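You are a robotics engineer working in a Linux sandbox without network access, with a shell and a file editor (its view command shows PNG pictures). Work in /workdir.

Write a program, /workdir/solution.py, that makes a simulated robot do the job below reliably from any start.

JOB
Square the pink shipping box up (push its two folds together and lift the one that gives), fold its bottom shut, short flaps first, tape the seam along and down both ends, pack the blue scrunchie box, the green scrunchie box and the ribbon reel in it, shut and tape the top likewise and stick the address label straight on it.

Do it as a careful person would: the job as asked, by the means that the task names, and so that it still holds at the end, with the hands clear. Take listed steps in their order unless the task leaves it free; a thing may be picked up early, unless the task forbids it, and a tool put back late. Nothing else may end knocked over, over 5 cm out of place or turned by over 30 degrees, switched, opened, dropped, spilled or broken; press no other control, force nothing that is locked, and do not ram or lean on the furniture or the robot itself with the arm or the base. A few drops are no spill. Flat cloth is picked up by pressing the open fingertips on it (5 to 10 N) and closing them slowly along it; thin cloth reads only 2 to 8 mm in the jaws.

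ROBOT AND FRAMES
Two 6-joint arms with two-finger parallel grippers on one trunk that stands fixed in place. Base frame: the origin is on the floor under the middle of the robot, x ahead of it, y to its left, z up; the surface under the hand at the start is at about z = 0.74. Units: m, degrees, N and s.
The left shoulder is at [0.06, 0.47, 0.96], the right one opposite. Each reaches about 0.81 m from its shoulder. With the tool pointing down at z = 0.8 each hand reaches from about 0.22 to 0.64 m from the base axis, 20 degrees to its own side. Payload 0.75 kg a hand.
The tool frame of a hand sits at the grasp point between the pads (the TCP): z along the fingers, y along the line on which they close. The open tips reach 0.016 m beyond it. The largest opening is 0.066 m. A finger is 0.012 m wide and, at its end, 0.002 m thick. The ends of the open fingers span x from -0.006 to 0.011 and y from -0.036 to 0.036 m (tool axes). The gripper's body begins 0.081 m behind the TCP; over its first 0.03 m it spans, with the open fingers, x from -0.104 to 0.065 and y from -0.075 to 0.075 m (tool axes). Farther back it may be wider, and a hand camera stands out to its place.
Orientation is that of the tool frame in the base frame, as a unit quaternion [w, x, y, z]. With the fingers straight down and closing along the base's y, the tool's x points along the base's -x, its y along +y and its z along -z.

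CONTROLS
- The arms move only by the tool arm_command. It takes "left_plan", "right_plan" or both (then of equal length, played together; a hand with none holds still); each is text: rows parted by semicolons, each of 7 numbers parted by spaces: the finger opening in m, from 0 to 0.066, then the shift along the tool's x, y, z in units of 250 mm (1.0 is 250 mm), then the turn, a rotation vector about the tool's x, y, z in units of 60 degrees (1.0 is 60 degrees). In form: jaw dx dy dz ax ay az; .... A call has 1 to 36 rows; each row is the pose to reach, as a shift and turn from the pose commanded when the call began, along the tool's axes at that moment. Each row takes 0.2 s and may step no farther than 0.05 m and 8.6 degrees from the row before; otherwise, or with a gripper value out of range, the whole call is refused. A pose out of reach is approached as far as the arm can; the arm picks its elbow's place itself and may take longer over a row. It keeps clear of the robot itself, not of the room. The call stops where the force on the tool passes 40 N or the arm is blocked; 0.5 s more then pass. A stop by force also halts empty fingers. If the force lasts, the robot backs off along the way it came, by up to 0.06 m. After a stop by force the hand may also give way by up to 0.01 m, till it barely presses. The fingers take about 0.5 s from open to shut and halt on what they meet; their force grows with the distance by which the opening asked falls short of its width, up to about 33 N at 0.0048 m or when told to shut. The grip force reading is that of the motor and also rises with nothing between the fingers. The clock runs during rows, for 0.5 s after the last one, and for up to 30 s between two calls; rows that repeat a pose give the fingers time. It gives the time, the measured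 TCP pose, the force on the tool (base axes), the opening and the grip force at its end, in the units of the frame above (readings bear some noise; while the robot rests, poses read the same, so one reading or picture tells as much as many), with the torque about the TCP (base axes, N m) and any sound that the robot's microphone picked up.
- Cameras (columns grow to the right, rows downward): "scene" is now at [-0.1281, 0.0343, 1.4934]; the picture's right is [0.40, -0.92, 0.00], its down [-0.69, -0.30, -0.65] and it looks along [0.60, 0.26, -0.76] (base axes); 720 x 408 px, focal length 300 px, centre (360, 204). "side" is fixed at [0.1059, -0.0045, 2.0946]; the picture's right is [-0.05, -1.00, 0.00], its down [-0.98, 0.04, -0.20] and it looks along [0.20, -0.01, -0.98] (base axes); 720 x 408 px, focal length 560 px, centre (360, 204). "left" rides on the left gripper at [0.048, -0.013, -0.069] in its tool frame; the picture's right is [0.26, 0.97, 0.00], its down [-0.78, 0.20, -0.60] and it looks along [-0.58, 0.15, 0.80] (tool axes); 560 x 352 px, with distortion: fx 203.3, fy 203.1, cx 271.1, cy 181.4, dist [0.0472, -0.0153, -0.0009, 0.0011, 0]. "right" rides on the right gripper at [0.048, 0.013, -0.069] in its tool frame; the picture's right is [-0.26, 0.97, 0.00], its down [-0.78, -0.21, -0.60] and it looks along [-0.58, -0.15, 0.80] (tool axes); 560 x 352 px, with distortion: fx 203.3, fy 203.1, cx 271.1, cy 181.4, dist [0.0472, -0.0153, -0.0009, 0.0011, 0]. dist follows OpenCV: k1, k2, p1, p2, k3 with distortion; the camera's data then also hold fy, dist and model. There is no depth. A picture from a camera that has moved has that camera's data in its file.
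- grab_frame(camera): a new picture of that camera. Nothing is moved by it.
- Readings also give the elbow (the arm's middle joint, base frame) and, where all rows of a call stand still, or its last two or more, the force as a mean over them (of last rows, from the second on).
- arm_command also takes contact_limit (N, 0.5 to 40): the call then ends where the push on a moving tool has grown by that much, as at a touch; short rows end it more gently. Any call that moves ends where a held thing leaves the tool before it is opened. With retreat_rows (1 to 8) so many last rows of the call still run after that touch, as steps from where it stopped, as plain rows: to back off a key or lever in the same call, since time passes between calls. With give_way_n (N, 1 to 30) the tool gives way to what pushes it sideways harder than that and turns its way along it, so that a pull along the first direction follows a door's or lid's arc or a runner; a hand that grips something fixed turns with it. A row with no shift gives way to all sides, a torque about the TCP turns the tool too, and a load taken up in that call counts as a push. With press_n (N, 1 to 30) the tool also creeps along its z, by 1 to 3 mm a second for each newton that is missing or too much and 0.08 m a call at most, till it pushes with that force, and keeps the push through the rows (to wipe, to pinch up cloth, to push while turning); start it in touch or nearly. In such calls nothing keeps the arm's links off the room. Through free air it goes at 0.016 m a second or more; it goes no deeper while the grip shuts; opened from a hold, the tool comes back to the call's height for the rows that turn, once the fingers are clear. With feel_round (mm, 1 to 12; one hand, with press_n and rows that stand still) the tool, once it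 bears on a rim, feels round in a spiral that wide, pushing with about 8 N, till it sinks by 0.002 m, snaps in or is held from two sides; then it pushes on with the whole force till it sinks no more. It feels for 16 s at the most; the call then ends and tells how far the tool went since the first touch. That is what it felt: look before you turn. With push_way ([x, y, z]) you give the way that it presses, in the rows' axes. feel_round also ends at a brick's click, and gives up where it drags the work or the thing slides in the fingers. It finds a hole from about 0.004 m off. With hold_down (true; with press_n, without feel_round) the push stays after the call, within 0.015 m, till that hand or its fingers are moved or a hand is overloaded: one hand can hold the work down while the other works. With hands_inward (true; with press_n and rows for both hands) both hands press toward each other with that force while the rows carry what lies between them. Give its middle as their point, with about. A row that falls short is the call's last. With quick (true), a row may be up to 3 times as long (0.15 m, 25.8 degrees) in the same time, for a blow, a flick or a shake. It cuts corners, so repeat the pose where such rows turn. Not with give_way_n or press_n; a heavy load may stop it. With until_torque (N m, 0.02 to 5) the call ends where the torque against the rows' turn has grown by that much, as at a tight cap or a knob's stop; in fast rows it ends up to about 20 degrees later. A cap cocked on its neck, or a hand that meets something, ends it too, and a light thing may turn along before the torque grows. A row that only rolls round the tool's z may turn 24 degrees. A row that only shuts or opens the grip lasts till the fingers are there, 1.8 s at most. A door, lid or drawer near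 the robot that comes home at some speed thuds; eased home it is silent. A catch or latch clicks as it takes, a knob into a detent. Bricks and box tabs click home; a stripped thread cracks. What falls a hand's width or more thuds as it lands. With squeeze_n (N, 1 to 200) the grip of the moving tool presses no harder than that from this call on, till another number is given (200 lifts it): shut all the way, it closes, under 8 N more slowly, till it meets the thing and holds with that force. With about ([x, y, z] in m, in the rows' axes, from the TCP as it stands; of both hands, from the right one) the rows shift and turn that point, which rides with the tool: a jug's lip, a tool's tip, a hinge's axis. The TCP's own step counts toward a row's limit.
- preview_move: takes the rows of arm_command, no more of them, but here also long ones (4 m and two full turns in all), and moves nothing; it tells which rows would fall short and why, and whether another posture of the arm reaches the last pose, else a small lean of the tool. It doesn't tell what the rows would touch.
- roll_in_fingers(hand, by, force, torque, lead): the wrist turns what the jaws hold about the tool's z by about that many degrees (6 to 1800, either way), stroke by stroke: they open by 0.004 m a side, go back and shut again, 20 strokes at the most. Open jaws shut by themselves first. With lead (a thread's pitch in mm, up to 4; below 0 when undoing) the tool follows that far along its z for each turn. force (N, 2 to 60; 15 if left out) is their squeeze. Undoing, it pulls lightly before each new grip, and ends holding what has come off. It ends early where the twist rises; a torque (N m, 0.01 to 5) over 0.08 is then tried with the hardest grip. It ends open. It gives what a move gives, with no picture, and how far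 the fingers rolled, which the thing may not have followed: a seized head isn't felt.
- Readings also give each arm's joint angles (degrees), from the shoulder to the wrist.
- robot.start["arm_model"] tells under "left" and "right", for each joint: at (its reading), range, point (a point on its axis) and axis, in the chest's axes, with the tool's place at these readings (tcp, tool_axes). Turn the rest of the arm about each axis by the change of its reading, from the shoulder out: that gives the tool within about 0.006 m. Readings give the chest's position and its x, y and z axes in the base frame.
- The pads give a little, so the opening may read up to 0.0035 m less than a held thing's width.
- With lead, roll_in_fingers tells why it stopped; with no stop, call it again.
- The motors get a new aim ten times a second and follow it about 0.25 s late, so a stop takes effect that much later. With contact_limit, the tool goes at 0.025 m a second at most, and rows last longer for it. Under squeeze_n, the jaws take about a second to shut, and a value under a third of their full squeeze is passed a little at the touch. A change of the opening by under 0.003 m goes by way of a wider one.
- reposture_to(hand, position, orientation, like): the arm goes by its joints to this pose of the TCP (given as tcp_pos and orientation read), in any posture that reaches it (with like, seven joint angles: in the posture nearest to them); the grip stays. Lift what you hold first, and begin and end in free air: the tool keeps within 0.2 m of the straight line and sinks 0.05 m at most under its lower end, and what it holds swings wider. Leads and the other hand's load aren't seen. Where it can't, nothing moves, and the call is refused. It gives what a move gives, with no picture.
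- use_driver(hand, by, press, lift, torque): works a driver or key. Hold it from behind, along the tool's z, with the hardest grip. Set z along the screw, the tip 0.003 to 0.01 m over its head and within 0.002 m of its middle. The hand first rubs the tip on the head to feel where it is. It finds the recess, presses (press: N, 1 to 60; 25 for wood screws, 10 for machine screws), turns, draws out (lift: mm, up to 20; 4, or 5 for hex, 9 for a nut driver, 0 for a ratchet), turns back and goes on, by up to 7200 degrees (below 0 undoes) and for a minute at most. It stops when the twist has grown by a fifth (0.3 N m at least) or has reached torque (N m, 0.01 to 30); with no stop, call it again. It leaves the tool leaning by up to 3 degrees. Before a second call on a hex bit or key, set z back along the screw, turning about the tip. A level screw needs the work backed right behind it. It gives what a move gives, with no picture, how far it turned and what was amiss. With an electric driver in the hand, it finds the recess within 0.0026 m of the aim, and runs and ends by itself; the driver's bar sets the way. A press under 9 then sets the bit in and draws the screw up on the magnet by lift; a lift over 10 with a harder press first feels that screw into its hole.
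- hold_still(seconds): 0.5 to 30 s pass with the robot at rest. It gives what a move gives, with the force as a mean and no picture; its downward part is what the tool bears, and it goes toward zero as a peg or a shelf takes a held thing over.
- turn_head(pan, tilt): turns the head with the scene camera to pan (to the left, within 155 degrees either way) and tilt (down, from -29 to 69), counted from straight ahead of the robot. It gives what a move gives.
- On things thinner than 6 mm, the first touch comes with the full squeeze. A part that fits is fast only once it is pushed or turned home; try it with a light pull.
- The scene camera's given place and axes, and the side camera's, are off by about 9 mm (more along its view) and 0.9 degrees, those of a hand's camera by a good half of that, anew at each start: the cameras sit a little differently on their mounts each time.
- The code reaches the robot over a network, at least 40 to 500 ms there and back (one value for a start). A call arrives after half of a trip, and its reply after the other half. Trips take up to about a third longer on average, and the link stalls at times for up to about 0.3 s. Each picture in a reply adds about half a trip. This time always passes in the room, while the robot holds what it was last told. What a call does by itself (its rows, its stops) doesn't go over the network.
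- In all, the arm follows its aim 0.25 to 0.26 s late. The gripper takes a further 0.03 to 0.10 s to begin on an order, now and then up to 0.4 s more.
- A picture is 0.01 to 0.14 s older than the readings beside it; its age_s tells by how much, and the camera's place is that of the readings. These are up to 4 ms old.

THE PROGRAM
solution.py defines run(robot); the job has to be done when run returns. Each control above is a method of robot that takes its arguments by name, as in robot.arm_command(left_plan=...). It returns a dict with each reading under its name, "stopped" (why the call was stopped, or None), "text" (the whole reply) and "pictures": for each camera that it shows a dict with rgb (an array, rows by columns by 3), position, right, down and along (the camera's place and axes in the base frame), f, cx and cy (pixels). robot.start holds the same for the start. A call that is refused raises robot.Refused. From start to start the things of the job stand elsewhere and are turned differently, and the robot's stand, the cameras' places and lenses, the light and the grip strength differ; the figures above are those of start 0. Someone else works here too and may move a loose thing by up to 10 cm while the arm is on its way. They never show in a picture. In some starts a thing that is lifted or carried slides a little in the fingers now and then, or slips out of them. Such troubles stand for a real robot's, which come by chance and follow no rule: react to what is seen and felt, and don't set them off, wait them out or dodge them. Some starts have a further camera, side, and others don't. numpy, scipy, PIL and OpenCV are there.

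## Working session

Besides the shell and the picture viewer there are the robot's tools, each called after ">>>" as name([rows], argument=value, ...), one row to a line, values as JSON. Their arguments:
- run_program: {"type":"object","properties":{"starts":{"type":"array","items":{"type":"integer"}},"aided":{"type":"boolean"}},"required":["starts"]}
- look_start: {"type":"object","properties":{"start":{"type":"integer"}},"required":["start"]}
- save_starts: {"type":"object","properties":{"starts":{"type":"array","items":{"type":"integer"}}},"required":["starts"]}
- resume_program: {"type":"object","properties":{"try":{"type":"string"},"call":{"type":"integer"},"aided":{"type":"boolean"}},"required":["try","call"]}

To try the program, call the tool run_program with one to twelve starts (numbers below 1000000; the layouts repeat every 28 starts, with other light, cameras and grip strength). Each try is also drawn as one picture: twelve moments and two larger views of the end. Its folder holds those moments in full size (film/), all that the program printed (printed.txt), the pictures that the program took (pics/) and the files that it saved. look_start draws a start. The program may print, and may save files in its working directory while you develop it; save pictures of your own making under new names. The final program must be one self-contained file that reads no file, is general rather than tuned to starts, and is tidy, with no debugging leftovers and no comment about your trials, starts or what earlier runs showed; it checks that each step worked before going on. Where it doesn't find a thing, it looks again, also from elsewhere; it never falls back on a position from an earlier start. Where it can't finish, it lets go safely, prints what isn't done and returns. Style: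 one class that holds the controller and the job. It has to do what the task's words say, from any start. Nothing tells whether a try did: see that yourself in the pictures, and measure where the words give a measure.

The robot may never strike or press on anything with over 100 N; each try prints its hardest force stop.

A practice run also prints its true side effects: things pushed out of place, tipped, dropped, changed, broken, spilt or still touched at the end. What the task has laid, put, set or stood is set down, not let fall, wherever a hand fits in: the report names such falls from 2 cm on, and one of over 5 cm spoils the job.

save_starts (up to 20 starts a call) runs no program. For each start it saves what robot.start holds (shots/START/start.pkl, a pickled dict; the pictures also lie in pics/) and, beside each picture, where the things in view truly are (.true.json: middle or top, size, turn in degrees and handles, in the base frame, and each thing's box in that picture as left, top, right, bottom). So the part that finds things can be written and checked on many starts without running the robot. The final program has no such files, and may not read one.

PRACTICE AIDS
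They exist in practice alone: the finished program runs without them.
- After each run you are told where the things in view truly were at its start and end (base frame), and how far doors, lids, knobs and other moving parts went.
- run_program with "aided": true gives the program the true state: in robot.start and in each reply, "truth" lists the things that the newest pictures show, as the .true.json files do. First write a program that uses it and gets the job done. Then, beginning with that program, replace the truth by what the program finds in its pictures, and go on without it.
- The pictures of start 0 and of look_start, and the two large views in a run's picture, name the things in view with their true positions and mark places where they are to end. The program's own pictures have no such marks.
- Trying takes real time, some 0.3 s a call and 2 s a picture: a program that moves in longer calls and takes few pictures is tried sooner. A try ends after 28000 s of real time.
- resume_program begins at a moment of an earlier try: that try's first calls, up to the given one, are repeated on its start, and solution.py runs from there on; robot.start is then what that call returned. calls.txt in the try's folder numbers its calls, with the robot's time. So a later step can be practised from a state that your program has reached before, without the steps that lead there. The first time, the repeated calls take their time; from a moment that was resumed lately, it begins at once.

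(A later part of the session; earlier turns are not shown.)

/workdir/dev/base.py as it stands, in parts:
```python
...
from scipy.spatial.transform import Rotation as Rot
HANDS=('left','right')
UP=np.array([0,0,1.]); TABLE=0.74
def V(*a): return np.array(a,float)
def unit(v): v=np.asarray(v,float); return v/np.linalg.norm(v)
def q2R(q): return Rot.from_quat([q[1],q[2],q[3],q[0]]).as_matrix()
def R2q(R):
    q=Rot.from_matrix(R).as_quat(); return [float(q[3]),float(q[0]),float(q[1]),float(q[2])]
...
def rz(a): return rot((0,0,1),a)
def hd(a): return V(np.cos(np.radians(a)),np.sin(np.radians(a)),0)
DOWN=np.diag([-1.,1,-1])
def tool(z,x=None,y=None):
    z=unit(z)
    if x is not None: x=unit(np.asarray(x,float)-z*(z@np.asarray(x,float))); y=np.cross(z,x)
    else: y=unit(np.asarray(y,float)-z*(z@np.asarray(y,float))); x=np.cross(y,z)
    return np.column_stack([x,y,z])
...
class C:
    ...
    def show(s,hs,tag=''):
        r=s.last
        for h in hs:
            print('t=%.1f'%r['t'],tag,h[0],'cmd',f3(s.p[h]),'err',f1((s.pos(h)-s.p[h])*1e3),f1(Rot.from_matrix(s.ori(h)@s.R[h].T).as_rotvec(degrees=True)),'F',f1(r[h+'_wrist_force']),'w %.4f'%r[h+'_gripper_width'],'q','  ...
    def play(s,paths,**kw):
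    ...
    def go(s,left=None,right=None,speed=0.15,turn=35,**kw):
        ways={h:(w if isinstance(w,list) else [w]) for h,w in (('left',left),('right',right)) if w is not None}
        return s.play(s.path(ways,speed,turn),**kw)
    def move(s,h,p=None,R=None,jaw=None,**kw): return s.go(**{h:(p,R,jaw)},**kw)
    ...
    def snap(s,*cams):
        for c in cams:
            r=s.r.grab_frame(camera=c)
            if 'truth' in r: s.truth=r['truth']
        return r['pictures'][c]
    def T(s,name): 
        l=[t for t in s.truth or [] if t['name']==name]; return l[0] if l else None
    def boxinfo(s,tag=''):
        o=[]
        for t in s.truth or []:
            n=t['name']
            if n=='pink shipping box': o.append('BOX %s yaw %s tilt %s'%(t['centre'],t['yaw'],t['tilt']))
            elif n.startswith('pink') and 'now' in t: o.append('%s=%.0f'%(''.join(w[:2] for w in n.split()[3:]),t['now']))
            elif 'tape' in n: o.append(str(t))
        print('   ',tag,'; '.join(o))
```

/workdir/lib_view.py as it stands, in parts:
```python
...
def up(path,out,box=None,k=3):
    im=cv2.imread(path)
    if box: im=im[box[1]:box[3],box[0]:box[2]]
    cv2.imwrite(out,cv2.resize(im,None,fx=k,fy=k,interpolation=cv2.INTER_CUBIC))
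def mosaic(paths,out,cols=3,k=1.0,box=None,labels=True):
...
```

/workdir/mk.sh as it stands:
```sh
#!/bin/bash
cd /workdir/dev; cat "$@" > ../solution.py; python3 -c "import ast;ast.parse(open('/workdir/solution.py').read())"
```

>>> run_program(starts=[0,9], aided=true)

```text
start 0: the program ran to its end; ended at 32 s after 33 calls; force stops 0; side effects: none; picture: runs/004_start0/film.png
truly, at the start (base frame, m): pink shipping box middle [0.386, -0.09, 0.742], turned -88.0 degrees; scrunchie box middle [0.313, 0.212, 0.757], turned 85.0 degrees; pink shipping box inside top [0.344, -0.091, 0.818], turned -88.0 degrees; scrunchie box middle [0.499, 0.237, 0.757], turned 128.0 degrees; ribbon reel middle [0.44, 0.104, 0.753], turned -57.0 degrees; address label middle [0.59, 0.163, 0.816], turned -96.0 degrees; pink shipping box left bottom flap middle [0.302, -0.063, 0.748], turned to 0.0 degrees (shut 90.0, open 0.0); pink shipping box left wall middle [0.385, -0.06, 0.748], turned to 2.0 degrees (shut 90.0, open 0.0); pink shipping box front bottom flap middle [0.299, -0.093, 0.742], turned to 0.0 degrees (shut 90.0, open 0.0); pink shipping box left top flap middle [0.467, -0.057, 0.748], turned to 0.0 degrees (shut 90.0, open 0.0); pink shipping box front top flap middle [0.472, -0.087, 0.742], turned to 0.0 degrees (shut 90.0, open 0.0); pink shipping box back wall middle [0.391, -0.239, 0.751], turned to 178.0 degrees (shut 90.0, open 0.0); pink shipping box back bottom flap middle [0.305, -0.243, 0.751], turned to 0.0 degrees (shut 90.0, open 0.0); pink shipping box back top flap middle [0.477, -0.236, 0.751], turned to 0.0 degrees (shut 90.0, open 0.0); label feeder middle [0.643, 0.157, 0.777], turned -96.0 degrees
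truly, at the end (base frame, m): pink shipping box middle [0.386, -0.09, 0.742], turned -88.0 degrees; scrunchie box middle [0.313, 0.212, 0.757], turned 85.0 degrees; pink shipping box inside top [0.344, -0.091, 0.818], turned -88.0 degrees; scrunchie box middle [0.499, 0.237, 0.757], turned 128.0 degrees; ribbon reel middle [0.44, 0.104, 0.753], turned -57.0 degrees; address label middle [0.59, 0.163, 0.816], turned -96.0 degrees; pink shipping box left wall middle [0.385, -0.06, 0.748], turned to 2.0 degrees (shut 90.0, open 0.0); pink shipping box left bottom flap middle [0.302, -0.063, 0.748], turned to 0.0 degrees (shut 90.0, open 0.0); pink shipping box left top flap middle [0.467, -0.057, 0.748], turned to 0.0 degrees (shut 90.0, open 0.0); pink shipping box front bottom flap middle [0.299, -0.093, 0.742], turned to 0.0 degrees (shut 90.0, open 0.0); pink shipping box front top flap middle [0.472, -0.087, 0.742], turned to 0.0 degrees (shut 90.0, open 0.0); pink shipping box back wall middle [0.391, -0.239, 0.751], turned to 178.0 degrees (shut 90.0, open 0.0); pink shipping box back top flap middle [0.477, -0.236, 0.751], turned to 0.0 degrees (shut 90.0, open 0.0); pink shipping box back bottom flap middle [0.305, -0.243, 0.751], turned to 0.0 degrees (shut 90.0, open 0.0); red tape gun middle [0.425, -0.447, 0.769], turned 6.0 degrees; label feeder middle [0.643, 0.157, 0.777], turned -96.0 degrees
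truly, parts that move: pink shipping box left bottom flap turns from 90 (shut) to 0 (open) degrees: 0 at the start, 0 to 0 on the way, 0 at the end; pink shipping box left wall turns from 90 (shut) to 0 (open) degrees: 2 at the start, 2 to 2 on the way, 2 at the end; pink shipping box front bottom flap turns from 90 (shut) to 0 (open) degrees: 0 at the start, 0 to 0 on the way, 0 at the end; pink shipping box left top flap turns from 90 (shut) to 0 (open) degrees: 0 at the start, 0 to 0 on the way, 0 at the end; pink shipping box front top flap turns from 90 (shut) to 0 (open) degrees: 0 at the start, 0 to 0 on the way, 0 at the end; pink shipping box back wall turns from 90 (shut) to 0 (open) degrees: 178 at the start, 178 to 178 on the way, 178 at the end; pink shipping box back bottom flap turns from 90 (shut) to 0 (open) degrees: 0 at the start, 0 to 0 on the way, 0 at the end; pink shipping box back top flap turns from 90 (shut) to 0 (open) degrees: 0 at the start, 0 to 0 on the way, 0 at the end
 [[0.334, -0.474, 0.769]]}; ribofl=-0; lebofl=0; ritofl=-0; letofl=0; babofl=0; batofl=0
t=13.4  r cmd [0.396 -0.336 0.797] err [-3.5 -3.4 -6.3] [-0.3 0.9 -0.1] F [-1.6 -1.0 -6.2] w 0.0499 q 13 21 121 26 39 -100  
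    8 BOX [0.386, -0.09, 0.742] yaw -88.0 tilt 0; riwa=2; lewa=2; bawa=178; lebofl=0; ribofl=-0; {'name': 'red tape gun', 'centre': [0.425, -0.447, 0.769], 'size': [0.307, 0.125, 0.058], 'yaw': 6.0, 'tilt': 0, 'foot_top_z': [0.74, 0.798], 'handles': [[0.334, -0.474, 0.769]]}; ritofl=-0; letofl=0; babofl=0; batofl=0
t=15.0  r cmd [0.396 -0.329 0.816] err [-3.3 -4.8 -6.2] [-0.3 0.9 -0.1] F [-1.7 -0.2 -6.4] w 0.0499 q 14 18 121 24 41 -97  
    16 BOX [0.386, -0.09, 0.742] yaw -88.0 tilt 0; lewa=2; riwa=2; bawa=178; lebofl=0; ribofl=-0; ritofl=-0; letofl=0; {'name': 'red tape gun', 'centre': [0.425, -0.447, 0.769], 'size': [0.307, 0.125, 0.058], 'yaw': 6.0, 'tilt': 0, 'foot_top_z': [0.74, 0.798], 'handles': [[0.334, -0.474, 0.769]]}; babofl=0; batofl=0
t=17.3  r cmd [0.396 -0.317 0.846] err [-3.2 -4.1 -6.8] [-0.4 0.9 -0.2] F [-1.4 -1.2 -8.1] w 0.0499 q 16 14 119 22 46 -92  
    30 BOX [0.386, -0.09, 0.742] yaw -88.0 tilt 0; lewa=2; riwa=2; lebofl=0; bawa=178; letofl=0; ribofl=-0; ritofl=-0; frbofl=0; babofl=0; batofl=0
t=19.5  r cmd [0.394 -0.286 0.883] err [-3.0 -4.3 -8.6] [-0.6 0.9 -0.1] F [-0.1 -0.5 -6.7] w 0.0499 q 20 11 115 20 51 -84  
    50 BOX [0.386, -0.09, 0.742] yaw -88.0 tilt 0; lewa=2; lebofl=0; letofl=0; riwa=2; bawa=178; frbofl=0; frtofl=0; ribofl=-0; ritofl=-0; babofl=0
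t=22.0  r cmd [0.393 -0.245 0.907] err [-1.4 -4.1 -7.2] [-0.7 0.5 -0.2] F [-2.5 -1.7 -5.1] w 0.0499 q 26 11 109 18 55 -75  
    70 BOX [0.386, -0.09, 0.742] yaw -88.0 tilt 0; lewa=2; lebofl=0; letofl=0; frbofl=0; bawa=178; frtofl=0; riwa=2; batofl=0; babofl=0; ritofl=-0
t=24.2  r cmd [0.391 -0.198 0.915] err [-0.7 -4.8 3.8] [-0.3 -0.8 -0.3] F [-8.0 -6.1 -2.4] w 0.0499 q 33 12 103 16 56 -68  
    90 BOX [0.386, -0.09, 0.742] yaw -88.0 tilt 0; lewa=2; lebofl=0; letofl=0; frbofl=0; frtofl=0; bawa=178; riwa=2; batofl=0; babofl=0; ritofl=-0
t=27.3  r cmd [0.394 -0.268 0.905] err [0.2 -1.1 -4.5] [-0.9 0.5 0.1] F [9.9 4.9 -1.0] w 0.0499 q 24 10 111 18 56 -78  
    rel BOX [0.386, -0.09, 0.742] yaw -88.0 tilt 0; lewa=2; lebofl=0; letofl=0; frbofl=0; frtofl=0; bawa=178; riwa=2; batofl=0; ritofl=-0; babofl=0
    rel3 BOX [0.386, -0.09, 0.742] yaw -88.0 tilt 0; lewa=2; lebofl=0; letofl=0; frbofl=0; frtofl=0; bawa=178; riwa=2; batofl=0; ritofl=-0; babofl=0
real 45.461567878723145

start 9: the program ran to its end; ended at 24 s after 17 calls; force stops 0; side effects: order gun is still touched; picture: runs/004_start9/film.png
truly, at the start (base frame, m): pink shipping box middle [0.36, -0.153, 0.742], turned -82.0 degrees; scrunchie box middle [0.282, 0.148, 0.757], turned -79.0 degrees; pink shipping box inside top [0.319, -0.159, 0.818], turned -82.0 degrees; scrunchie box middle [0.376, 0.165, 0.757], turned -84.0 degrees; ribbon reel middle [0.404, 0.048, 0.753], turned 36.0 degrees; address label middle [0.577, 0.107, 0.816], turned -62.0 degrees; pink shipping box left wall middle [0.356, -0.123, 0.748], turned to 2.0 degrees (shut 90.0, open 0.0); pink shipping box back wall middle [0.381, -0.301, 0.751], turned to 178.0 degrees (shut 90.0, open 0.0); pink shipping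 box left top flap middle [0.438, -0.112, 0.748], turned to 0.0 degrees (shut 90.0, open 0.0); pink shipping box front top flap middle [0.446, -0.141, 0.742], turned to 0.0 degrees (shut 90.0, open 0.0); pink shipping box left bottom flap middle [0.274, -0.134, 0.748], turned to 0.0 degrees (shut 90.0, open 0.0); pink shipping box front bottom flap middle [0.275, -0.165, 0.742], turned to 0.0 degrees (shut 90.0, open 0.0); pink shipping box back top flap middle [0.466, -0.289, 0.751], turned to 0.0 degrees (shut 90.0, open 0.0); pink shipping box back bottom flap middle [0.295, -0.313, 0.751], turned to 0.0 degrees (shut 90.0, open 0.0); red tape gun middle [0.416, -0.496, 0.769], turned 19.0 degrees; shipping box leaflet middle [0.742, -0.233, 0.873], turned -93.0 degrees
truly, at the end (base frame, m): scrunchie box middle [0.282, 0.148, 0.757], turned -79.0 degrees; pink shipping box inside top [0.319, -0.159, 0.818], turned -82.0 degrees; scrunchie box middle [0.376, 0.165, 0.757], turned -84.0 degrees; ribbon reel middle [0.404, 0.048, 0.753], turned 36.0 degrees; address label middle [0.577, 0.107, 0.816], turned -62.0 degrees; red tape gun middle [0.361, -0.173, 0.913], turned 52.0 degrees; pink shipping box back wall middle [0.381, -0.301, 0.751], turned to 178.0 degrees (shut 90.0, open 0.0); pink shipping box back bottom flap middle [0.295, -0.313, 0.751], turned to 0.0 degrees (shut 90.0, open 0.0); pink shipping box left wall middle [0.356, -0.123, 0.748], turned to 2.0 degrees (shut 90.0, open 0.0); pink shipping box front bottom flap middle [0.275, -0.165, 0.742], turned to 0.0 degrees (shut 90.0, open 0.0); pink shipping box left bottom flap middle [0.274, -0.134, 0.748], turned to 0.0 degrees (shut 90.0, open 0.0); pink shipping box back top flap middle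 [0.466, -0.289, 0.751], turned to 0.0 degrees (shut 90.0, open 0.0); pink shipping box front top flap middle [0.446, -0.141, 0.742], turned to 0.0 degrees (shut 90.0, open 0.0); pink shipping box left top flap middle [0.438, -0.112, 0.748], turned to 0.0 degrees (shut 90.0, open 0.0); label feeder middle [0.623, 0.132, 0.777], turned -62.0 degrees; shipping box leaflet middle [0.742, -0.233, 0.873], turned -93.0 degrees
truly, parts that move: pink shipping box left wall turns from 90 (shut) to 0 (open) degrees: 2 at the start, 2 to 2 on the way, 2 at the end; pink shipping box back wall turns from 90 (shut) to 0 (open) degrees: 178 at the start, 178 to 178 on the way, 178 at the end; pink shipping box left top flap turns from 90 (shut) to 0 (open) degrees: 0 at the start, 0 to 0 on the way, 0 at the end; pink shipping box front top flap turns from 90 (shut) to 0 (open) degrees: 0 at the start, 0 to 0 on the way, 0 at the end; pink shipping box left bottom flap turns from 90 (shut) to 0 (open) degrees: 0 at the start, 0 to 0 on the way, 0 at the end; pink shipping box front bottom flap turns from 90 (shut) to 0 (open) degrees: 0 at the start, 0 to 0 on the way, 0 at the end; pink shipping box back top flap turns from 90 (shut) to 0 (open) degrees: 0 at the start, 0 to 0 on the way, 0 at the end; pink shipping box back bottom flap turns from 90 (shut) to 0 (open) degrees: 0 at the start, 0 to 0 on the way, 0 at the end
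{'name': 'red tape gun', 'centre': [0.416, -0.496, 0.769], 'size': [0.307, 0.125, 0.058], 'yaw': 19.0, 'tilt': 0, 'foot_top_z': [0.74, 0.798], 'handles': [[0.334, -0.543, 0.769]]}
t=2.5  r cmd [0.362 -0.533 0.869] err [1.3 3.7 3.3] [1.0 -0.3 0.1] F [-1.7 0.1 2.5] w 0.0659 q -12 3 126 1 52 -32  
t=4.4  r cmd [0.362 -0.533 0.761] err [4.0 3.0 3.5] [0.8 -0.5 -0.2] F [1.6 -1.1 3.8] w 0.0659 q -12 20 129 2 30 -32  
t=6.4  r cmd [0.362 -0.533 0.761] err [3.3 3.4 1.5] [0.7 -0.6 -0.1] F [-3.3 -1.1 3.0] w 0.0224 q -12 20 130 2 30 -32  
t=9.5  r cmd [0.362 -0.533 0.919] err [-6.7 3.5 -13.6] [1.2 1.9 0.1] F [0.0 0.1 -11.2] w 0.0218 q -12 -1 122 1 61 -32  
     BOX [0.36, -0.153, 0.742] yaw -82.0 tilt 0; {'name': 'red tape gun', 'centre': [0.404, -0.499, 0.868], 'size': [0.307, 0.125, 0.058], 'yaw': 13.0, 'tilt': 40, 'foot_top_z': [0.745, 0.99], 'handles': [[0.338, -0.533, 0.928]]}; ribofl=-0; riwa=2; babofl=0; bawa=178; batofl=0
t: 12.4
left_tcp_pos: [0.2803, 0.0744, 1.0506]
left_orientation: [-0.002, 0.001, 1.0, 0.005]
left_wrist_force: [-0.1, 0.5, 0.6]
left_mean force: [0.39, -0.25, 0.42]
left_torque: [0.04, 0.1, -0.06]
left_gripper_width: 0.0659
left_grip_force: 0.1
left_joint angles: [60.9, 19.5, 0.0, 65.3, -0.1, 95.8, 60.8]
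left_elbow: [0.1359, 0.333, 1.2229]
right_tcp_pos: [0.3565, -0.5299, 0.9071]
right_orientation: [-0.015, -0.166, 0.986, 0.014]
right_wrist_force: [1.6, 0.0, -10.6]
right_mean force: [0.83, 0.28, -10.45]
right_torque: [-0.16, 0.03, -0.02]
right_gripper_width: 0.0216
right_grip_force: 32.3
right_joint angles: [-11.9, -1.3, 0.0, 122.3, 0.9, 61.1, -31.5]
right_elbow: [0.1119, -0.4811, 1.2611]
chest position: [0.0001, -0.0001, 0.9599]
chest axes: [[1.0, 0.0, -0.0001], [0.0, 1.0, 0.0001], [0.0001, -0.0001, 1.0]]
head pan, tilt: [-8.9, 53.8]
t=16.0  l cmd [0.430 0.120 0.970] err [-0.6 -0.8 3.8] [-0.3 -0.3 -0.9] F [2.3 -2.6 4.0] w 0.0659 q 34 20 85 29 61 112  
t=16.0  r cmd [0.340 -0.220 0.950] err [-1.9 -5.1 0.7] [0.2 0.1 -0.3] F [-6.7 -5.4 -6.1] w 0.0216 q 41 6 104 0 70 -18  
     BOX [0.36, -0.153, 0.742] yaw -82.0 tilt 0; {'name': 'red tape gun', 'centre': [0.361, -0.174, 0.912], 'size': [0.307, 0.125, 0.058], 'yaw': 52.0, 'tilt': 39, 'foot_top_z': [0.792, 1.032], 'handles': [[0.33, -0.242, 0.971]]}; bawa=178; babofl=0; frbofl=0; lewa=2; lebofl=0; riwa=2; ribofl=-0; batofl=0; frtofl=0
t=23.3  l cmd [0.450 0.060 1.000] err [-1.7 1.4 3.5] [-0.4 0.2 0.4] F [-11.4 6.9 -2.3] w 0.0659 q 34 24 78 44 57 -73  
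real 35.740967988967896
```

```bash
cd /workdir; ls runs; for d in $(ls -d runs/* | tail -2); do cut -c1-260 $d/printed.txt; ls $d/pics | grep png | tr '\n' ' '; done
```

```text
003_start0
004_start0
004_start9
t=3.1  l cmd [0.381 0.050 0.868] err [-2.4 2.2 2.3] [0.1 -0.4 0.1] F [-8.5 6.2 2.3] w 0.0499 q 43 26 100 52 34 -85  
t=3.1  r cmd [0.396 -0.367 0.874] err [2.1 5.6 6.0] [0.9 -0.7 0.0] F [1.4 0.8 3.6] w 0.0499 q 9 8 118 20 53 -95  
t=4.6  l cmd [0.381 0.050 0.768] err [-2.5 -1.6 5.5] [-0.2 -0.1 -0.4] F [-4.3 4.2 4.1] w 0.0499 q 43 39 100 72 29 -108  
t=4.6  r cmd [0.396 -0.367 0.774] err [3.6 5.5 8.5] [1.2 -0.7 0.4] F [3.2 0.0 5.6] w 0.0497 q 9 22 122 27 37 -106  
t=6.9  l cmd [0.381 0.050 0.728] err [-1.5 -1.1 36.5] [-0.1 0.8 0.8] F [-1.1 -1.1 1.1] w 0.0497 q 43 40 100 74 28 -108 STOP stopped in row 4 (left hand): the force on the tool changed by as much as was asked; the commanded pose now lies on the row's line, as f
t: 6.9
left_tcp_pos: [0.3796, 0.0487, 0.7649]
left_orientation: [0.244, 0.646, 0.682, -0.241]
left_wrist_force: [-1.1, -1.1, 1.1]
left_torque: [-0.09, 0.07, 0.21]
left_gripper_width: 0.0497
left_grip_force: 0.0
left_joint angles: [42.9, 40.5, 0.0, 100.2, 73.6, 28.5, -108.0]
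left_elbow: [0.2361, 0.3069, 1.15]
right_tcp_pos: [0.3986, -0.3604, 0.7807]
right_orientation: [-0.102, 0.716, -0.684, -0.099t: 6.9
left_tcp_pos: [0.3796, 0.0487, 0.7649]
left_orientation: [0.244, 0.646, 0.682, -0.241]
left_wrist_force: [-1.1, -1.1, 1.1]
left_torque: [-0.09, 0.07, 0.21]
left_gripper_width: 0.0497
left_grip_force: 0.0
left_joint angles: [42.9, 40.5, 0.0, 100.2, 73.6, 28.5, -108.0]
left_elbow: [0.2361, 0.3069, 1.15]
right_tcp_pos: [0.3986, -0.3604, 0.7807]
right_orientation: [-0.102, 0.716, -0.684, -0.099]
right_wrist_force: [-0.8, 0.4, -1.0]
right_torque: [-0.11, -0.28, -0.05]
right_gripper_width: 0.0499
right_grip_force: 0.1
right_joint angles: [9.0, 22.0, 0.0, 122.2, 27.7, 36.5, -106.1]
right_elbow
t=8.3  r cmd [0.396 -0.367 0.734] err [1.3 7.1 43.1] [1.3 -0.1 0.4] F [0.2 0.4 -2.3] w 0.0499 q 9 23 122 28 36 -106 STOP stopped in row 3 (right hand): the force on the tool changed by as much as was asked; the commanded pose now lies on the row's line, as far
t: 8.3
left_tcp_pos: [0.3795, 0.0489, 0.7649]
left_orientation: [0.242, 0.645, 0.683, -0.24]
left_wrist_force: [-1.5, 0.4, 0.7]
left_torque: [-0.05, 0.04, 0.07]
left_gripper_width: 0.0499
left_grip_force: 0.1
left_joint angles: [42.9, 40.5, 0.0, 100.1, 72.8, 28.5, -107.0]
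left_elbow: [0.2361, 0.3069, 1.15]
right_tcp_pos: [0.397, -0.3597, 0.777]
right_orientation: [-0.099, 0.715, -0.685, -0.101]
rit=9.8  l cmd [0.380 0.029 0.765] err [-0.2 0.9 4.2] [-0.1 -0.2 -0.4] F [-7.1 7.5 4.7] w 0.0499 q 45 42 97 70 28 -103  
t=9.8  r cmd [0.397 -0.348 0.777] err [-2.2 -2.1 0.2] [-0.0 0.3 0.0] F [-4.9 -2.3 0.2] w 0.0499 q 11 23 122 28 36 -105  
     BOX [0.386, -0.09, 0.742] yaw -88.0 tilt 0; riwa=2; lewa=2; {'name': 'red tape gun', 'centre': [0.425, -0.447, 0.769], 'size': [0.307, 0.125, 0.058], 'yaw': 6.0, 'tilt': 0, 'foot_top_z': [0.74, 0.798], 'handles': [[0.334, -0.474, 0.769]]}; bawa=178; lebof
t=11.8  r cmd [0.396 -0.340 0.777] err [-2.7 -2.8 0.5] [-0.1 0.2 0.0] F [-4.6 -1.8 -0.8] w 0.0499 q 12 23 122 28 36 -103  
     BOX [0.386, -0.09, 0.742] yaw -88.0 tilt 0; riwa=2; lewa=2; bawa=178; {'name': 'red tape gun', 'centre': [0.425, -0.447, 0.769], 'size': [0.307, 0.125, 0.058], 'yaw': 6.0, 'tilt': 0, 'foot_top_z': [0.74, 0.798], 'handles': [[0.334, -0.474, 0.769]]}; ribof
t=13.4  r cmd [0.396 -0.336 0.797] err [-3.5 -3.4 -6.3] [-0.3 0.9 -0.1] F [-1.6 -1.0 -6.2] w 0.0499 q 13 21 121 26 39 -100  
    8 BOX [0.386, -0.09, 0.742] yaw -88.0 tilt 0; riwa=2; lewa=2; bawa=178; lebofl=0; ribofl=-0; {'name': 'red tape gun', 'centre': [0.425, -0.447, 0.769], 'size': [0.307, 0.125, 0.058], 'yaw': 6.0, 'tilt': 0, 'foot_top_z': [0.74, 0.798], 'handles': [[0.334, -
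t=15.0  r cmd [0.396 -0.329 0.816] err [-3.3 -4.8 -6.2] [-0.3 0.9 -0.1] F [-1.7 -0.2 -6.4] w 0.0499 q 14 18 121 24 41 -97  
    16 BOX [0.386, -0.09, 0.742] yaw -88.0 tilt 0; lewa=2; riwa=2; bawa=178; lebofl=0; ribofl=-0; ritofl=-0; letofl=0; {'name': 'red tape gun', 'centre': [0.425, -0.447, 0.769], 'size': [0.307, 0.125, 0.058], 'yaw': 6.0, 'tilt': 0, 'foot_top_z': [0.74, 0.798],
t=17.3  r cmd [0.396 -0.317 0.846] err [-3.2 -4.1 -6.8] [-0.4 0.9 -0.2] F [-1.4 -1.2 -8.1] w 0.0499 q 16 14 119 22 46 -92  
    30 BOX [0.386, -0.09, 0.742] yaw -88.0 tilt 0; lewa=2; riwa=2; lebofl=0; bawa=178; letofl=0; ribofl=-0; ritofl=-0; frbofl=0; babofl=0; batofl=0
t=19.5  r cmd [0.394 -0.286 0.883] err [-3.0 -4.3 -8.6] [-0.6 0.9 -0.1] F [-0.1 -0.5 -6.7] w 0.0499 q 20 11 115 20 51 -84  
    50 BOX [0.386, -0.09, 0.742] yaw -88.0 tilt 0; lewa=2; lebofl=0; letofl=0; riwa=2; bawa=178; frbofl=0; frtofl=0; ribofl=-0; ritofl=-0; babofl=0
t=22.0  r cmd [0.393 -0.245 0.907] err [-1.4 -4.1 -7.2] [-0.7 0.5 -0.2] F [-2.5 -1.7 -5.1] w 0.0499 q 26 11 109 18 55 -75  
    70 BOX [0.386, -0.09, 0.742] yaw -88.0 tilt 0; lewa=2; lebofl=0; letofl=0; frbofl=0; bawa=178; frtofl=0; riwa=2; batofl=0; babofl=0; ritofl=-0
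t=24.2  r cmd [0.391 -0.198 0.915] err [-0.7 -4.8 3.8] [-0.3 -0.8 -0.3] F [-8.0 -6.1 -2.4] w 0.0499 q 33 12 103 16 56 -68  
    90 BOX [0.386, -0.09, 0.742] yaw -88.0 tilt 0; lewa=2; lebofl=0; letofl=0; frbofl=0; frtofl=0; bawa=178; riwa=2; batofl=0; babofl=0; ritofl=-0
t=27.3  r cmd [0.394 -0.268 0.905] err [0.2 -1.1 -4.5] [-0.9 0.5 0.1] F [9.9 4.9 -1.0] w 0.0499 q 24 10 111 18 56 -78  
    rel BOX [0.386, -0.09, 0.742] yaw -88.0 tilt 0; lewa=2; lebofl=0; letofl=0; frbofl=0; frtofl=0; bawa=178; riwa=2; batofl=0; ritofl=-0; babofl=0
    rel3 BOX [0.386, -0.09, 0.742] yaw -88.0 tilt 0; lewa=2; lebofl=0; letofl=0; frbofl=0; frtofl=0; bawa=178; riwa=2; batofl=0; ritofl=-0; babofl=0
real 45.461567878723145
000_left.png 000_right.png 000_scene.png 000_side.png 003_scene.png 004_left.png 005_right.png 010_left.png 011_right.png 012_side.png 014_side.png 016_side.png 019_side.png 020_scene.png 022_side.png 024_side.png 025_scene.png 027_side.png 029_side.png 030_scene.png 032_side.png 033_scene.png 035_side.png {'name': 'red tape gun', 'centre': [0.416, -0.496, 0.769], 'size': [0.307, 0.125, 0.058], 'yaw': 19.0, 'tilt': 0, 'foot_top_z': [0.74, 0.798], 'handles': [[0.334, -0.543, 0.769]]}
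t=2.5  r cmd [0.362 -0.533 0.869] err [1.3 3.7 3.3] [1.0 -0.3 0.1] F [-1.7 0.1 2.5] w 0.0659 q -12 3 126 1 52 -32  
t=4.4  r cmd [0.362 -0.533 0.761] err [4.0 3.0 3.5] [0.8 -0.5 -0.2] F [1.6 -1.1 3.8] w 0.0659 q -12 20 129 2 30 -32  
t=6.4  r cmd [0.362 -0.533 0.761] err [3.3 3.4 1.5] [0.7 -0.6 -0.1] F [-3.3 -1.1 3.0] w 0.0224 q -12 20 130 2 30 -32  
t=9.5  r cmd [0.362 -0.533 0.919] err [-6.7 3.5 -13.6] [1.2 1.9 0.1] F [0.0 0.1 -11.2] w 0.0218 q -12 -1 122 1 61 -32  
     BOX [0.36, -0.153, 0.742] yaw -82.0 tilt 0; {'name': 'red tape gun', 'centre': [0.404, -0.499, 0.868], 'size': [0.307, 0.125, 0.058], 'yaw': 13.0, 'tilt': 40, 'foot_top_z': [0.745, 0.99], 'handles': [[0.338, -0.533, 0.928]]}; ribofl=-0; riwa=2; babofl=0; 
t: 12.4
left_tcp_pos: [0.2803, 0.0744, 1.0506]
left_orientation: [-0.002, 0.001, 1.0, 0.005]
left_wrist_force: [-0.1, 0.5, 0.6]
left_mean force: [0.39, -0.25, 0.42]
left_torque: [0.04, 0.1, -0.06]
left_gripper_width: 0.0659
left_grip_force: 0.1
left_joint angles: [60.9, 19.5, 0.0, 65.3, -0.1, 95.8, 60.8]
left_elbow: [0.1359, 0.333, 1.2229]
right_tcp_pos: [0.3565, -0.5299, 0.9071]
right_orientation: [-0.015, -0.166, 0.986, 0.014]
right_wrist_force: [1.6, 0.0, -10.6]
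right_mean force: [0.83, 0.28, -10.45]
right_torque: [-0.16, 0.03, -0.02]
right_gripper_width: 0.0216
right_grip_force: 32.3
right_joint angles: [-11.9, -1.3, 0.0, 122.3, 0.9, 61.1, -31.5]
right_elbow: [0.1119, -0.4811, 1.2611]
chest position: [0.0001, -0.0001, 0.9599]
chest axes: [[1.0, 0.0, -0.0001], [0.0, 1.0, 0.0001], [0.0001, -0.0001, 1.0]]
head pan, tilt: [-8.9, 53.8]
t=16.0  l cmd [0.430 0.120 0.970] err [-0.6 -0.8 3.8] [-0.3 -0.3 -0.9] F [2.3 -2.6 4.0] w 0.0659 q 34 20 85 29 61 112  
t=16.0  r cmd [0.340 -0.220 0.950] err [-1.9 -5.1 0.7] [0.2 0.1 -0.3] F [-6.7 -5.4 -6.1] w 0.0216 q 41 6 104 0 70 -18  
     BOX [0.36, -0.153, 0.742] yaw -82.0 tilt 0; {'name': 'red tape gun', 'centre': [0.361, -0.174, 0.912], 'size': [0.307, 0.125, 0.058], 'yaw': 52.0, 'tilt': 39, 'foot_top_z': [0.792, 1.032], 'handles': [[0.33, -0.242, 0.971]]}; bawa=178; babofl=0; frbofl=0;
t=23.3  l cmd [0.450 0.060 1.000] err [-1.7 1.4 3.5] [-0.4 0.2 0.4] F [-11.4 6.9 -2.3] w 0.0659 q 34 24 78 44 57 -73  
real 35.740967988967896
000_left.png 000_right.png 000_scene.png 000_side.png 002_right.png 004_right.png 007_right.png 009_right.png 010_scene.png 011_side.png 015_scene.png 016_left.png 017_side.png 020_left.png 
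```

```bash
cd /workdir; grep STOP runs/004_start0/printed.txt | head -1 | cut -c130-; python3 -c "
from lib_view import *
P='runs/004_start9/pics/'
mosaic([P+n for n in ['007_right.png','009_right.png','016_left.png','020_left.png']],'tmp/a.png',2,1.5)
up(P+'015_scene.png','tmp/b.png',(270,90,470,290),4)
"
```

```text
ed in row 4 (left hand): the force on the tool changed by as much as was asked; the commanded pose now lies on the row's line, as far along as the tool got 
```

View /workdir/tmp/a.png

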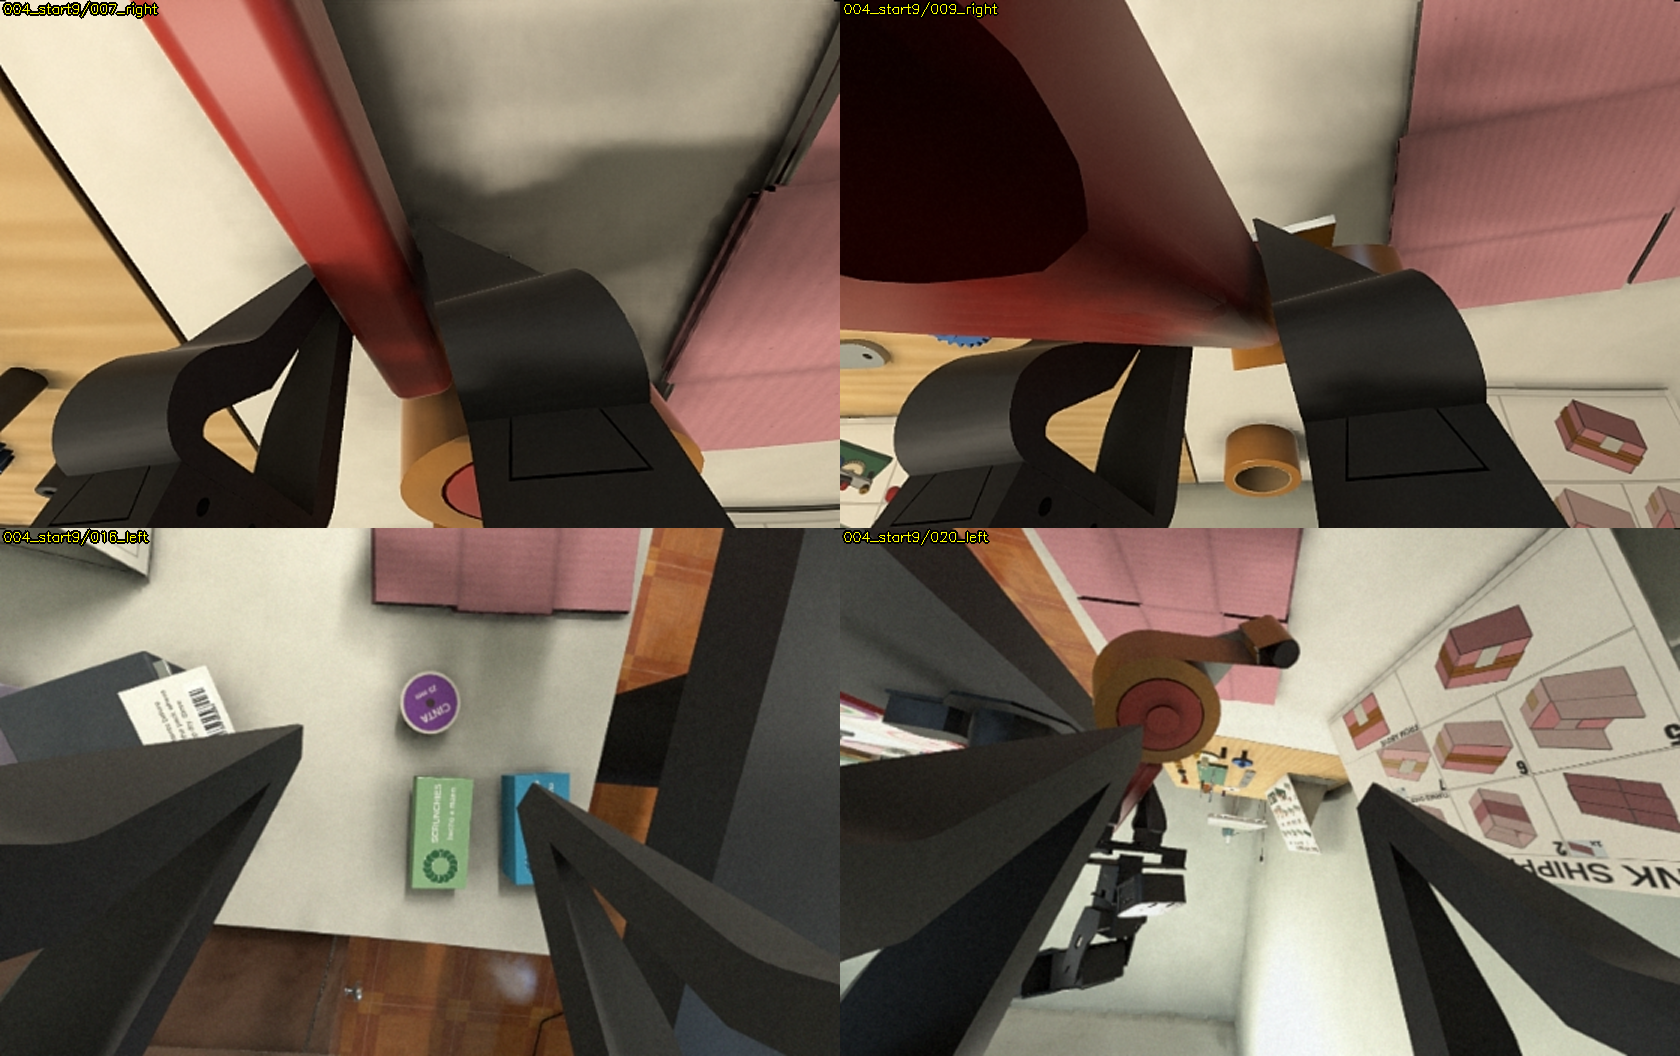

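```bash
cd /workdir/dev; python3 - <<'E'
s=open('base.py').read()
s=s.replace("HANDS=('left','right')","""HANDS=('left','right')
_LOG=[]
def print(*a,**k):
    import builtins
    if not _LOG: _LOG.append(open('log.txt','w'))
    builtins.print(*a,**k,file=_LOG[0],flush=True)""",1)
s=s.replace("('STOP '+str(r['stopped']))","('STOP '+str(r['stopped'])[:90])").replace("elif 'tape' in n: o.append(str(t))","elif 'tape' in n: o.append('%s %s yaw %s tilt %s'%(n,t.get('centre'),t.get('yaw'),t.get('tilt')))")
s=s.replace("''.join(w[:2] for w in n.split()[3:])","n.split()[3][0].upper()+n.split()[4][0]").replace("print('   ',tag,'; '.join(o))","print('   ',tag,' '.join(sorted(o,key=lambda x:(len(x)<12,x[1],x))))")
open('base.py','w').write(s)
E
cat > e1.py <<'E'
def run(robot):
    c=C(robot)
    b=c.T('pink shipping box')
    gun(c)
    square(c,b)
    print('real',time.time()-c.t0)
def square(c,b):
    e=hd(b['yaw']); n=np.cross(UP,e); m=V(*b['centre'][:2],TABLE)
    A=m-0.105*e; B=m+0.105*e; Cc=m+0.255*e
    lean=lambda d,a: tool(d*np.sin(np.radians(a))-UP*np.cos(np.radians(a)),x=-d)
    RL=lean(e,40); RR=lean(-e,15)
    tip=V(-0.006,0,0.016)
    pl=A-0.02*e-RL@tip; pr=Cc+0.012*e-RR@tip
    c.go(left=(pl+0.12*UP,RL,0.05),right=(pr+0.12*UP,RR,0.05),speed=0.2,turn=42)
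    c.go(left=(pl+0.01*UP,),right=(pr+0.01*UP,))
    for k in range(5):
        c.go(left=(pl-0.005*k*UP,),right=(pr-0.005*k*UP,))
    c.snap('scene','left','right')
    c.go(left=(pl-0.012*UP,),right=(pr-0.012*UP,))
    c.go(left=(c.p['left']+0.02*e,),right=(c.p['right']-0.012*e,),speed=0.03)
    c.snap('left','right','side');c.boxinfo()
    p0=c.p['right'].copy()
    c.go(right=(p0-0.012*e,),speed=0.02); c.snap('side');c.boxinfo()
    p0=p0+0.012*UP
    for a in (4,8,16,30,50,70,90):
        r=0.15-0.012*min(1,a/20)
        p=p0+e*(r*np.cos(np.radians(a))-0.15-0.012*max(0,1-a/30))+UP*r*np.sin(np.radians(a))
        c.move('right',p,speed=0.04); c.snap('side');c.boxinfo(a)
        if a in(16,50,90): c.snap('scene')
    c.move('right',c.p['right']+0.07*e-0.01*UP,speed=0.04); c.snap('side','scene');c.boxinfo('rel')
    c.r.hold_still(seconds=3); c.snap('side');c.boxinfo('rel3')
def gun(c):
    H=V(0.552,-0.465,0.77)
    c.move('right',H+V(0.035,0.013,0.06),DOWN,speed=0.2); c.snap('right')
    c.move('right',H+V(0.015,0.0,0.045),rz(-30)@DOWN); c.snap('right')
    c.move('right',H+V(0.0,0.045,0.06),rz(-90)@DOWN)
    c.move('right',H+V(-0.005,0.04,0.02)); c.snap('right')
    c.move('right',H+V(0.0,0.045,0.06)); 
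    c.move('right',H+V(0.015,0.025,0.06),rz(-140)@DOWN)
    c.move('right',H+V(0.015,0.025,0.035)); c.snap('right')
    c.move('right',H+V(0.0,-0.04,0.08),rz(0)@DOWN)
    c.move('right',H+V(0.0,-0.04,0.06),rz(90)@DOWN)
    c.move('right',H+V(-0.01,-0.045,0.02)); c.snap('right')
    c.move('right',H+V(-0.05,0,0.15),DOWN)
E
../mk.sh base.py e1.py
```

```text
(no output)
```

>>> run_program(starts=[0], aided=true)

```text
start 0: the program ran to its end; ended at 66 s after 55 calls; force stops 7, the hardest at 55 N; side effects: none; picture: runs/005_start0/film.png
truly, at the start (base frame, m): pink shipping box middle [0.386, -0.09, 0.742], turned -88.0 degrees; scrunchie box middle [0.313, 0.212, 0.757], turned 85.0 degrees; pink shipping box inside top [0.344, -0.091, 0.818], turned -88.0 degrees; scrunchie box middle [0.499, 0.237, 0.757], turned 128.0 degrees; ribbon reel middle [0.44, 0.104, 0.753], turned -57.0 degrees; address label middle [0.59, 0.163, 0.816], turned -96.0 degrees; pink shipping box left bottom flap middle [0.302, -0.063, 0.748], turned to 0.0 degrees (shut 90.0, open 0.0); pink shipping box left wall middle [0.385, -0.06, 0.748], turned to 2.0 degrees (shut 90.0, open 0.0); pink shipping box front bottom flap middle [0.299, -0.093, 0.742], turned to 0.0 degrees (shut 90.0, open 0.0); pink shipping box left top flap middle [0.467, -0.057, 0.748], turned to 0.0 degrees (shut 90.0, open 0.0); pink shipping box front top flap middle [0.472, -0.087, 0.742], turned to 0.0 degrees (shut 90.0, open 0.0); pink shipping box back wall middle [0.391, -0.239, 0.751], turned to 178.0 degrees (shut 90.0, open 0.0); pink shipping box back bottom flap middle [0.305, -0.243, 0.751], turned to 0.0 degrees (shut 90.0, open 0.0); pink shipping box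 back top flap middle [0.477, -0.236, 0.751], turned to 0.0 degrees (shut 90.0, open 0.0); label feeder middle [0.643, 0.157, 0.777], turned -96.0 degrees
truly, at the end (base frame, m): pink shipping box middle [0.406, -0.083, 0.742], turned -85.0 degrees; scrunchie box middle [0.313, 0.212, 0.757], turned 85.0 degrees; pink shipping box inside top [0.364, -0.087, 0.818], turned -85.0 degrees; scrunchie box middle [0.499, 0.237, 0.757], turned 128.0 degrees; ribbon reel middle [0.44, 0.104, 0.753], turned -57.0 degrees; address label middle [0.59, 0.163, 0.816], turned -96.0 degrees; pink shipping box left wall middle [0.403, -0.053, 0.748], turned to 2.0 degrees (shut 90.0, open 0.0); pink shipping box left top flap middle [0.485, -0.045, 0.748], turned to 0.2 degrees (shut 90.0, open 0.0); pink shipping box left bottom flap middle [0.321, -0.061, 0.748], turned to 0.1 degrees (shut 90.0, open 0.0); red tape gun middle [0.411, -0.46, 0.769], turned -4.0 degrees; pink shipping box front top flap middle [0.492, -0.074, 0.742], turned to -0.0 degrees (shut 90.0, open 0.0); pink shipping box front bottom flap middle [0.32, -0.091, 0.742], turned to 0.1 degrees (shut 90.0, open 0.0); pink shipping box right wall middle [0.423, -0.262, 0.744], turned to 2.0 degrees (shut 90.0, open 0.0); pink shipping box right bottom flap middle [0.341, -0.27, 0.744], turned to 0.0 degrees (shut 90.0, open 0.0); pink shipping box back wall middle [0.42, -0.232, 0.751], turned to 178.0 degrees (shut 90.0, open 0.0); pink shipping box right top flap middle [0.505, -0.254, 0.744], turned to 0.0 degrees (shut 90.0, open 0.0)
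truly, parts that move: pink shipping box left bottom flap turns from 90 (shut) to 0 (open) degrees: 0 at the start, 0 to 0.1 on the way, 0.1 at the end; pink shipping box left wall turns from 90 (shut) to 0 (open) degrees: 2 at the start, 2 to 2.1 on the way, 2 at the end; pink shipping box front bottom flap turns from 90 (shut) to 0 (open) degrees: 0 at the start, 0 to 0.1 on the way, 0.1 at the end; pink shipping box left top flap turns from 90 (shut) to 0 (open) degrees: 0 at the start, 0 to 0.2 on the way, 0.2 at the end; pink shipping box front top flap turns from 90 (shut) to 0 (open) degrees: 0 at the start, 0 to 0 on the way, -0 at the end; pink shipping box back wall turns from 90 (shut) to 0 (open) degrees: 178 at the start, 178 to 178 on the way, 178 at the end; pink shipping box back bottom flap turns from 90 (shut) to 0 (open) degrees: 0 at the start, 0 to 0 on the way, 0 at the end; pink shipping box back top flap turns from 90 (shut) to 0 (open) degrees: 0 at the start, 0 to 0 on the way, 0 at the end
```

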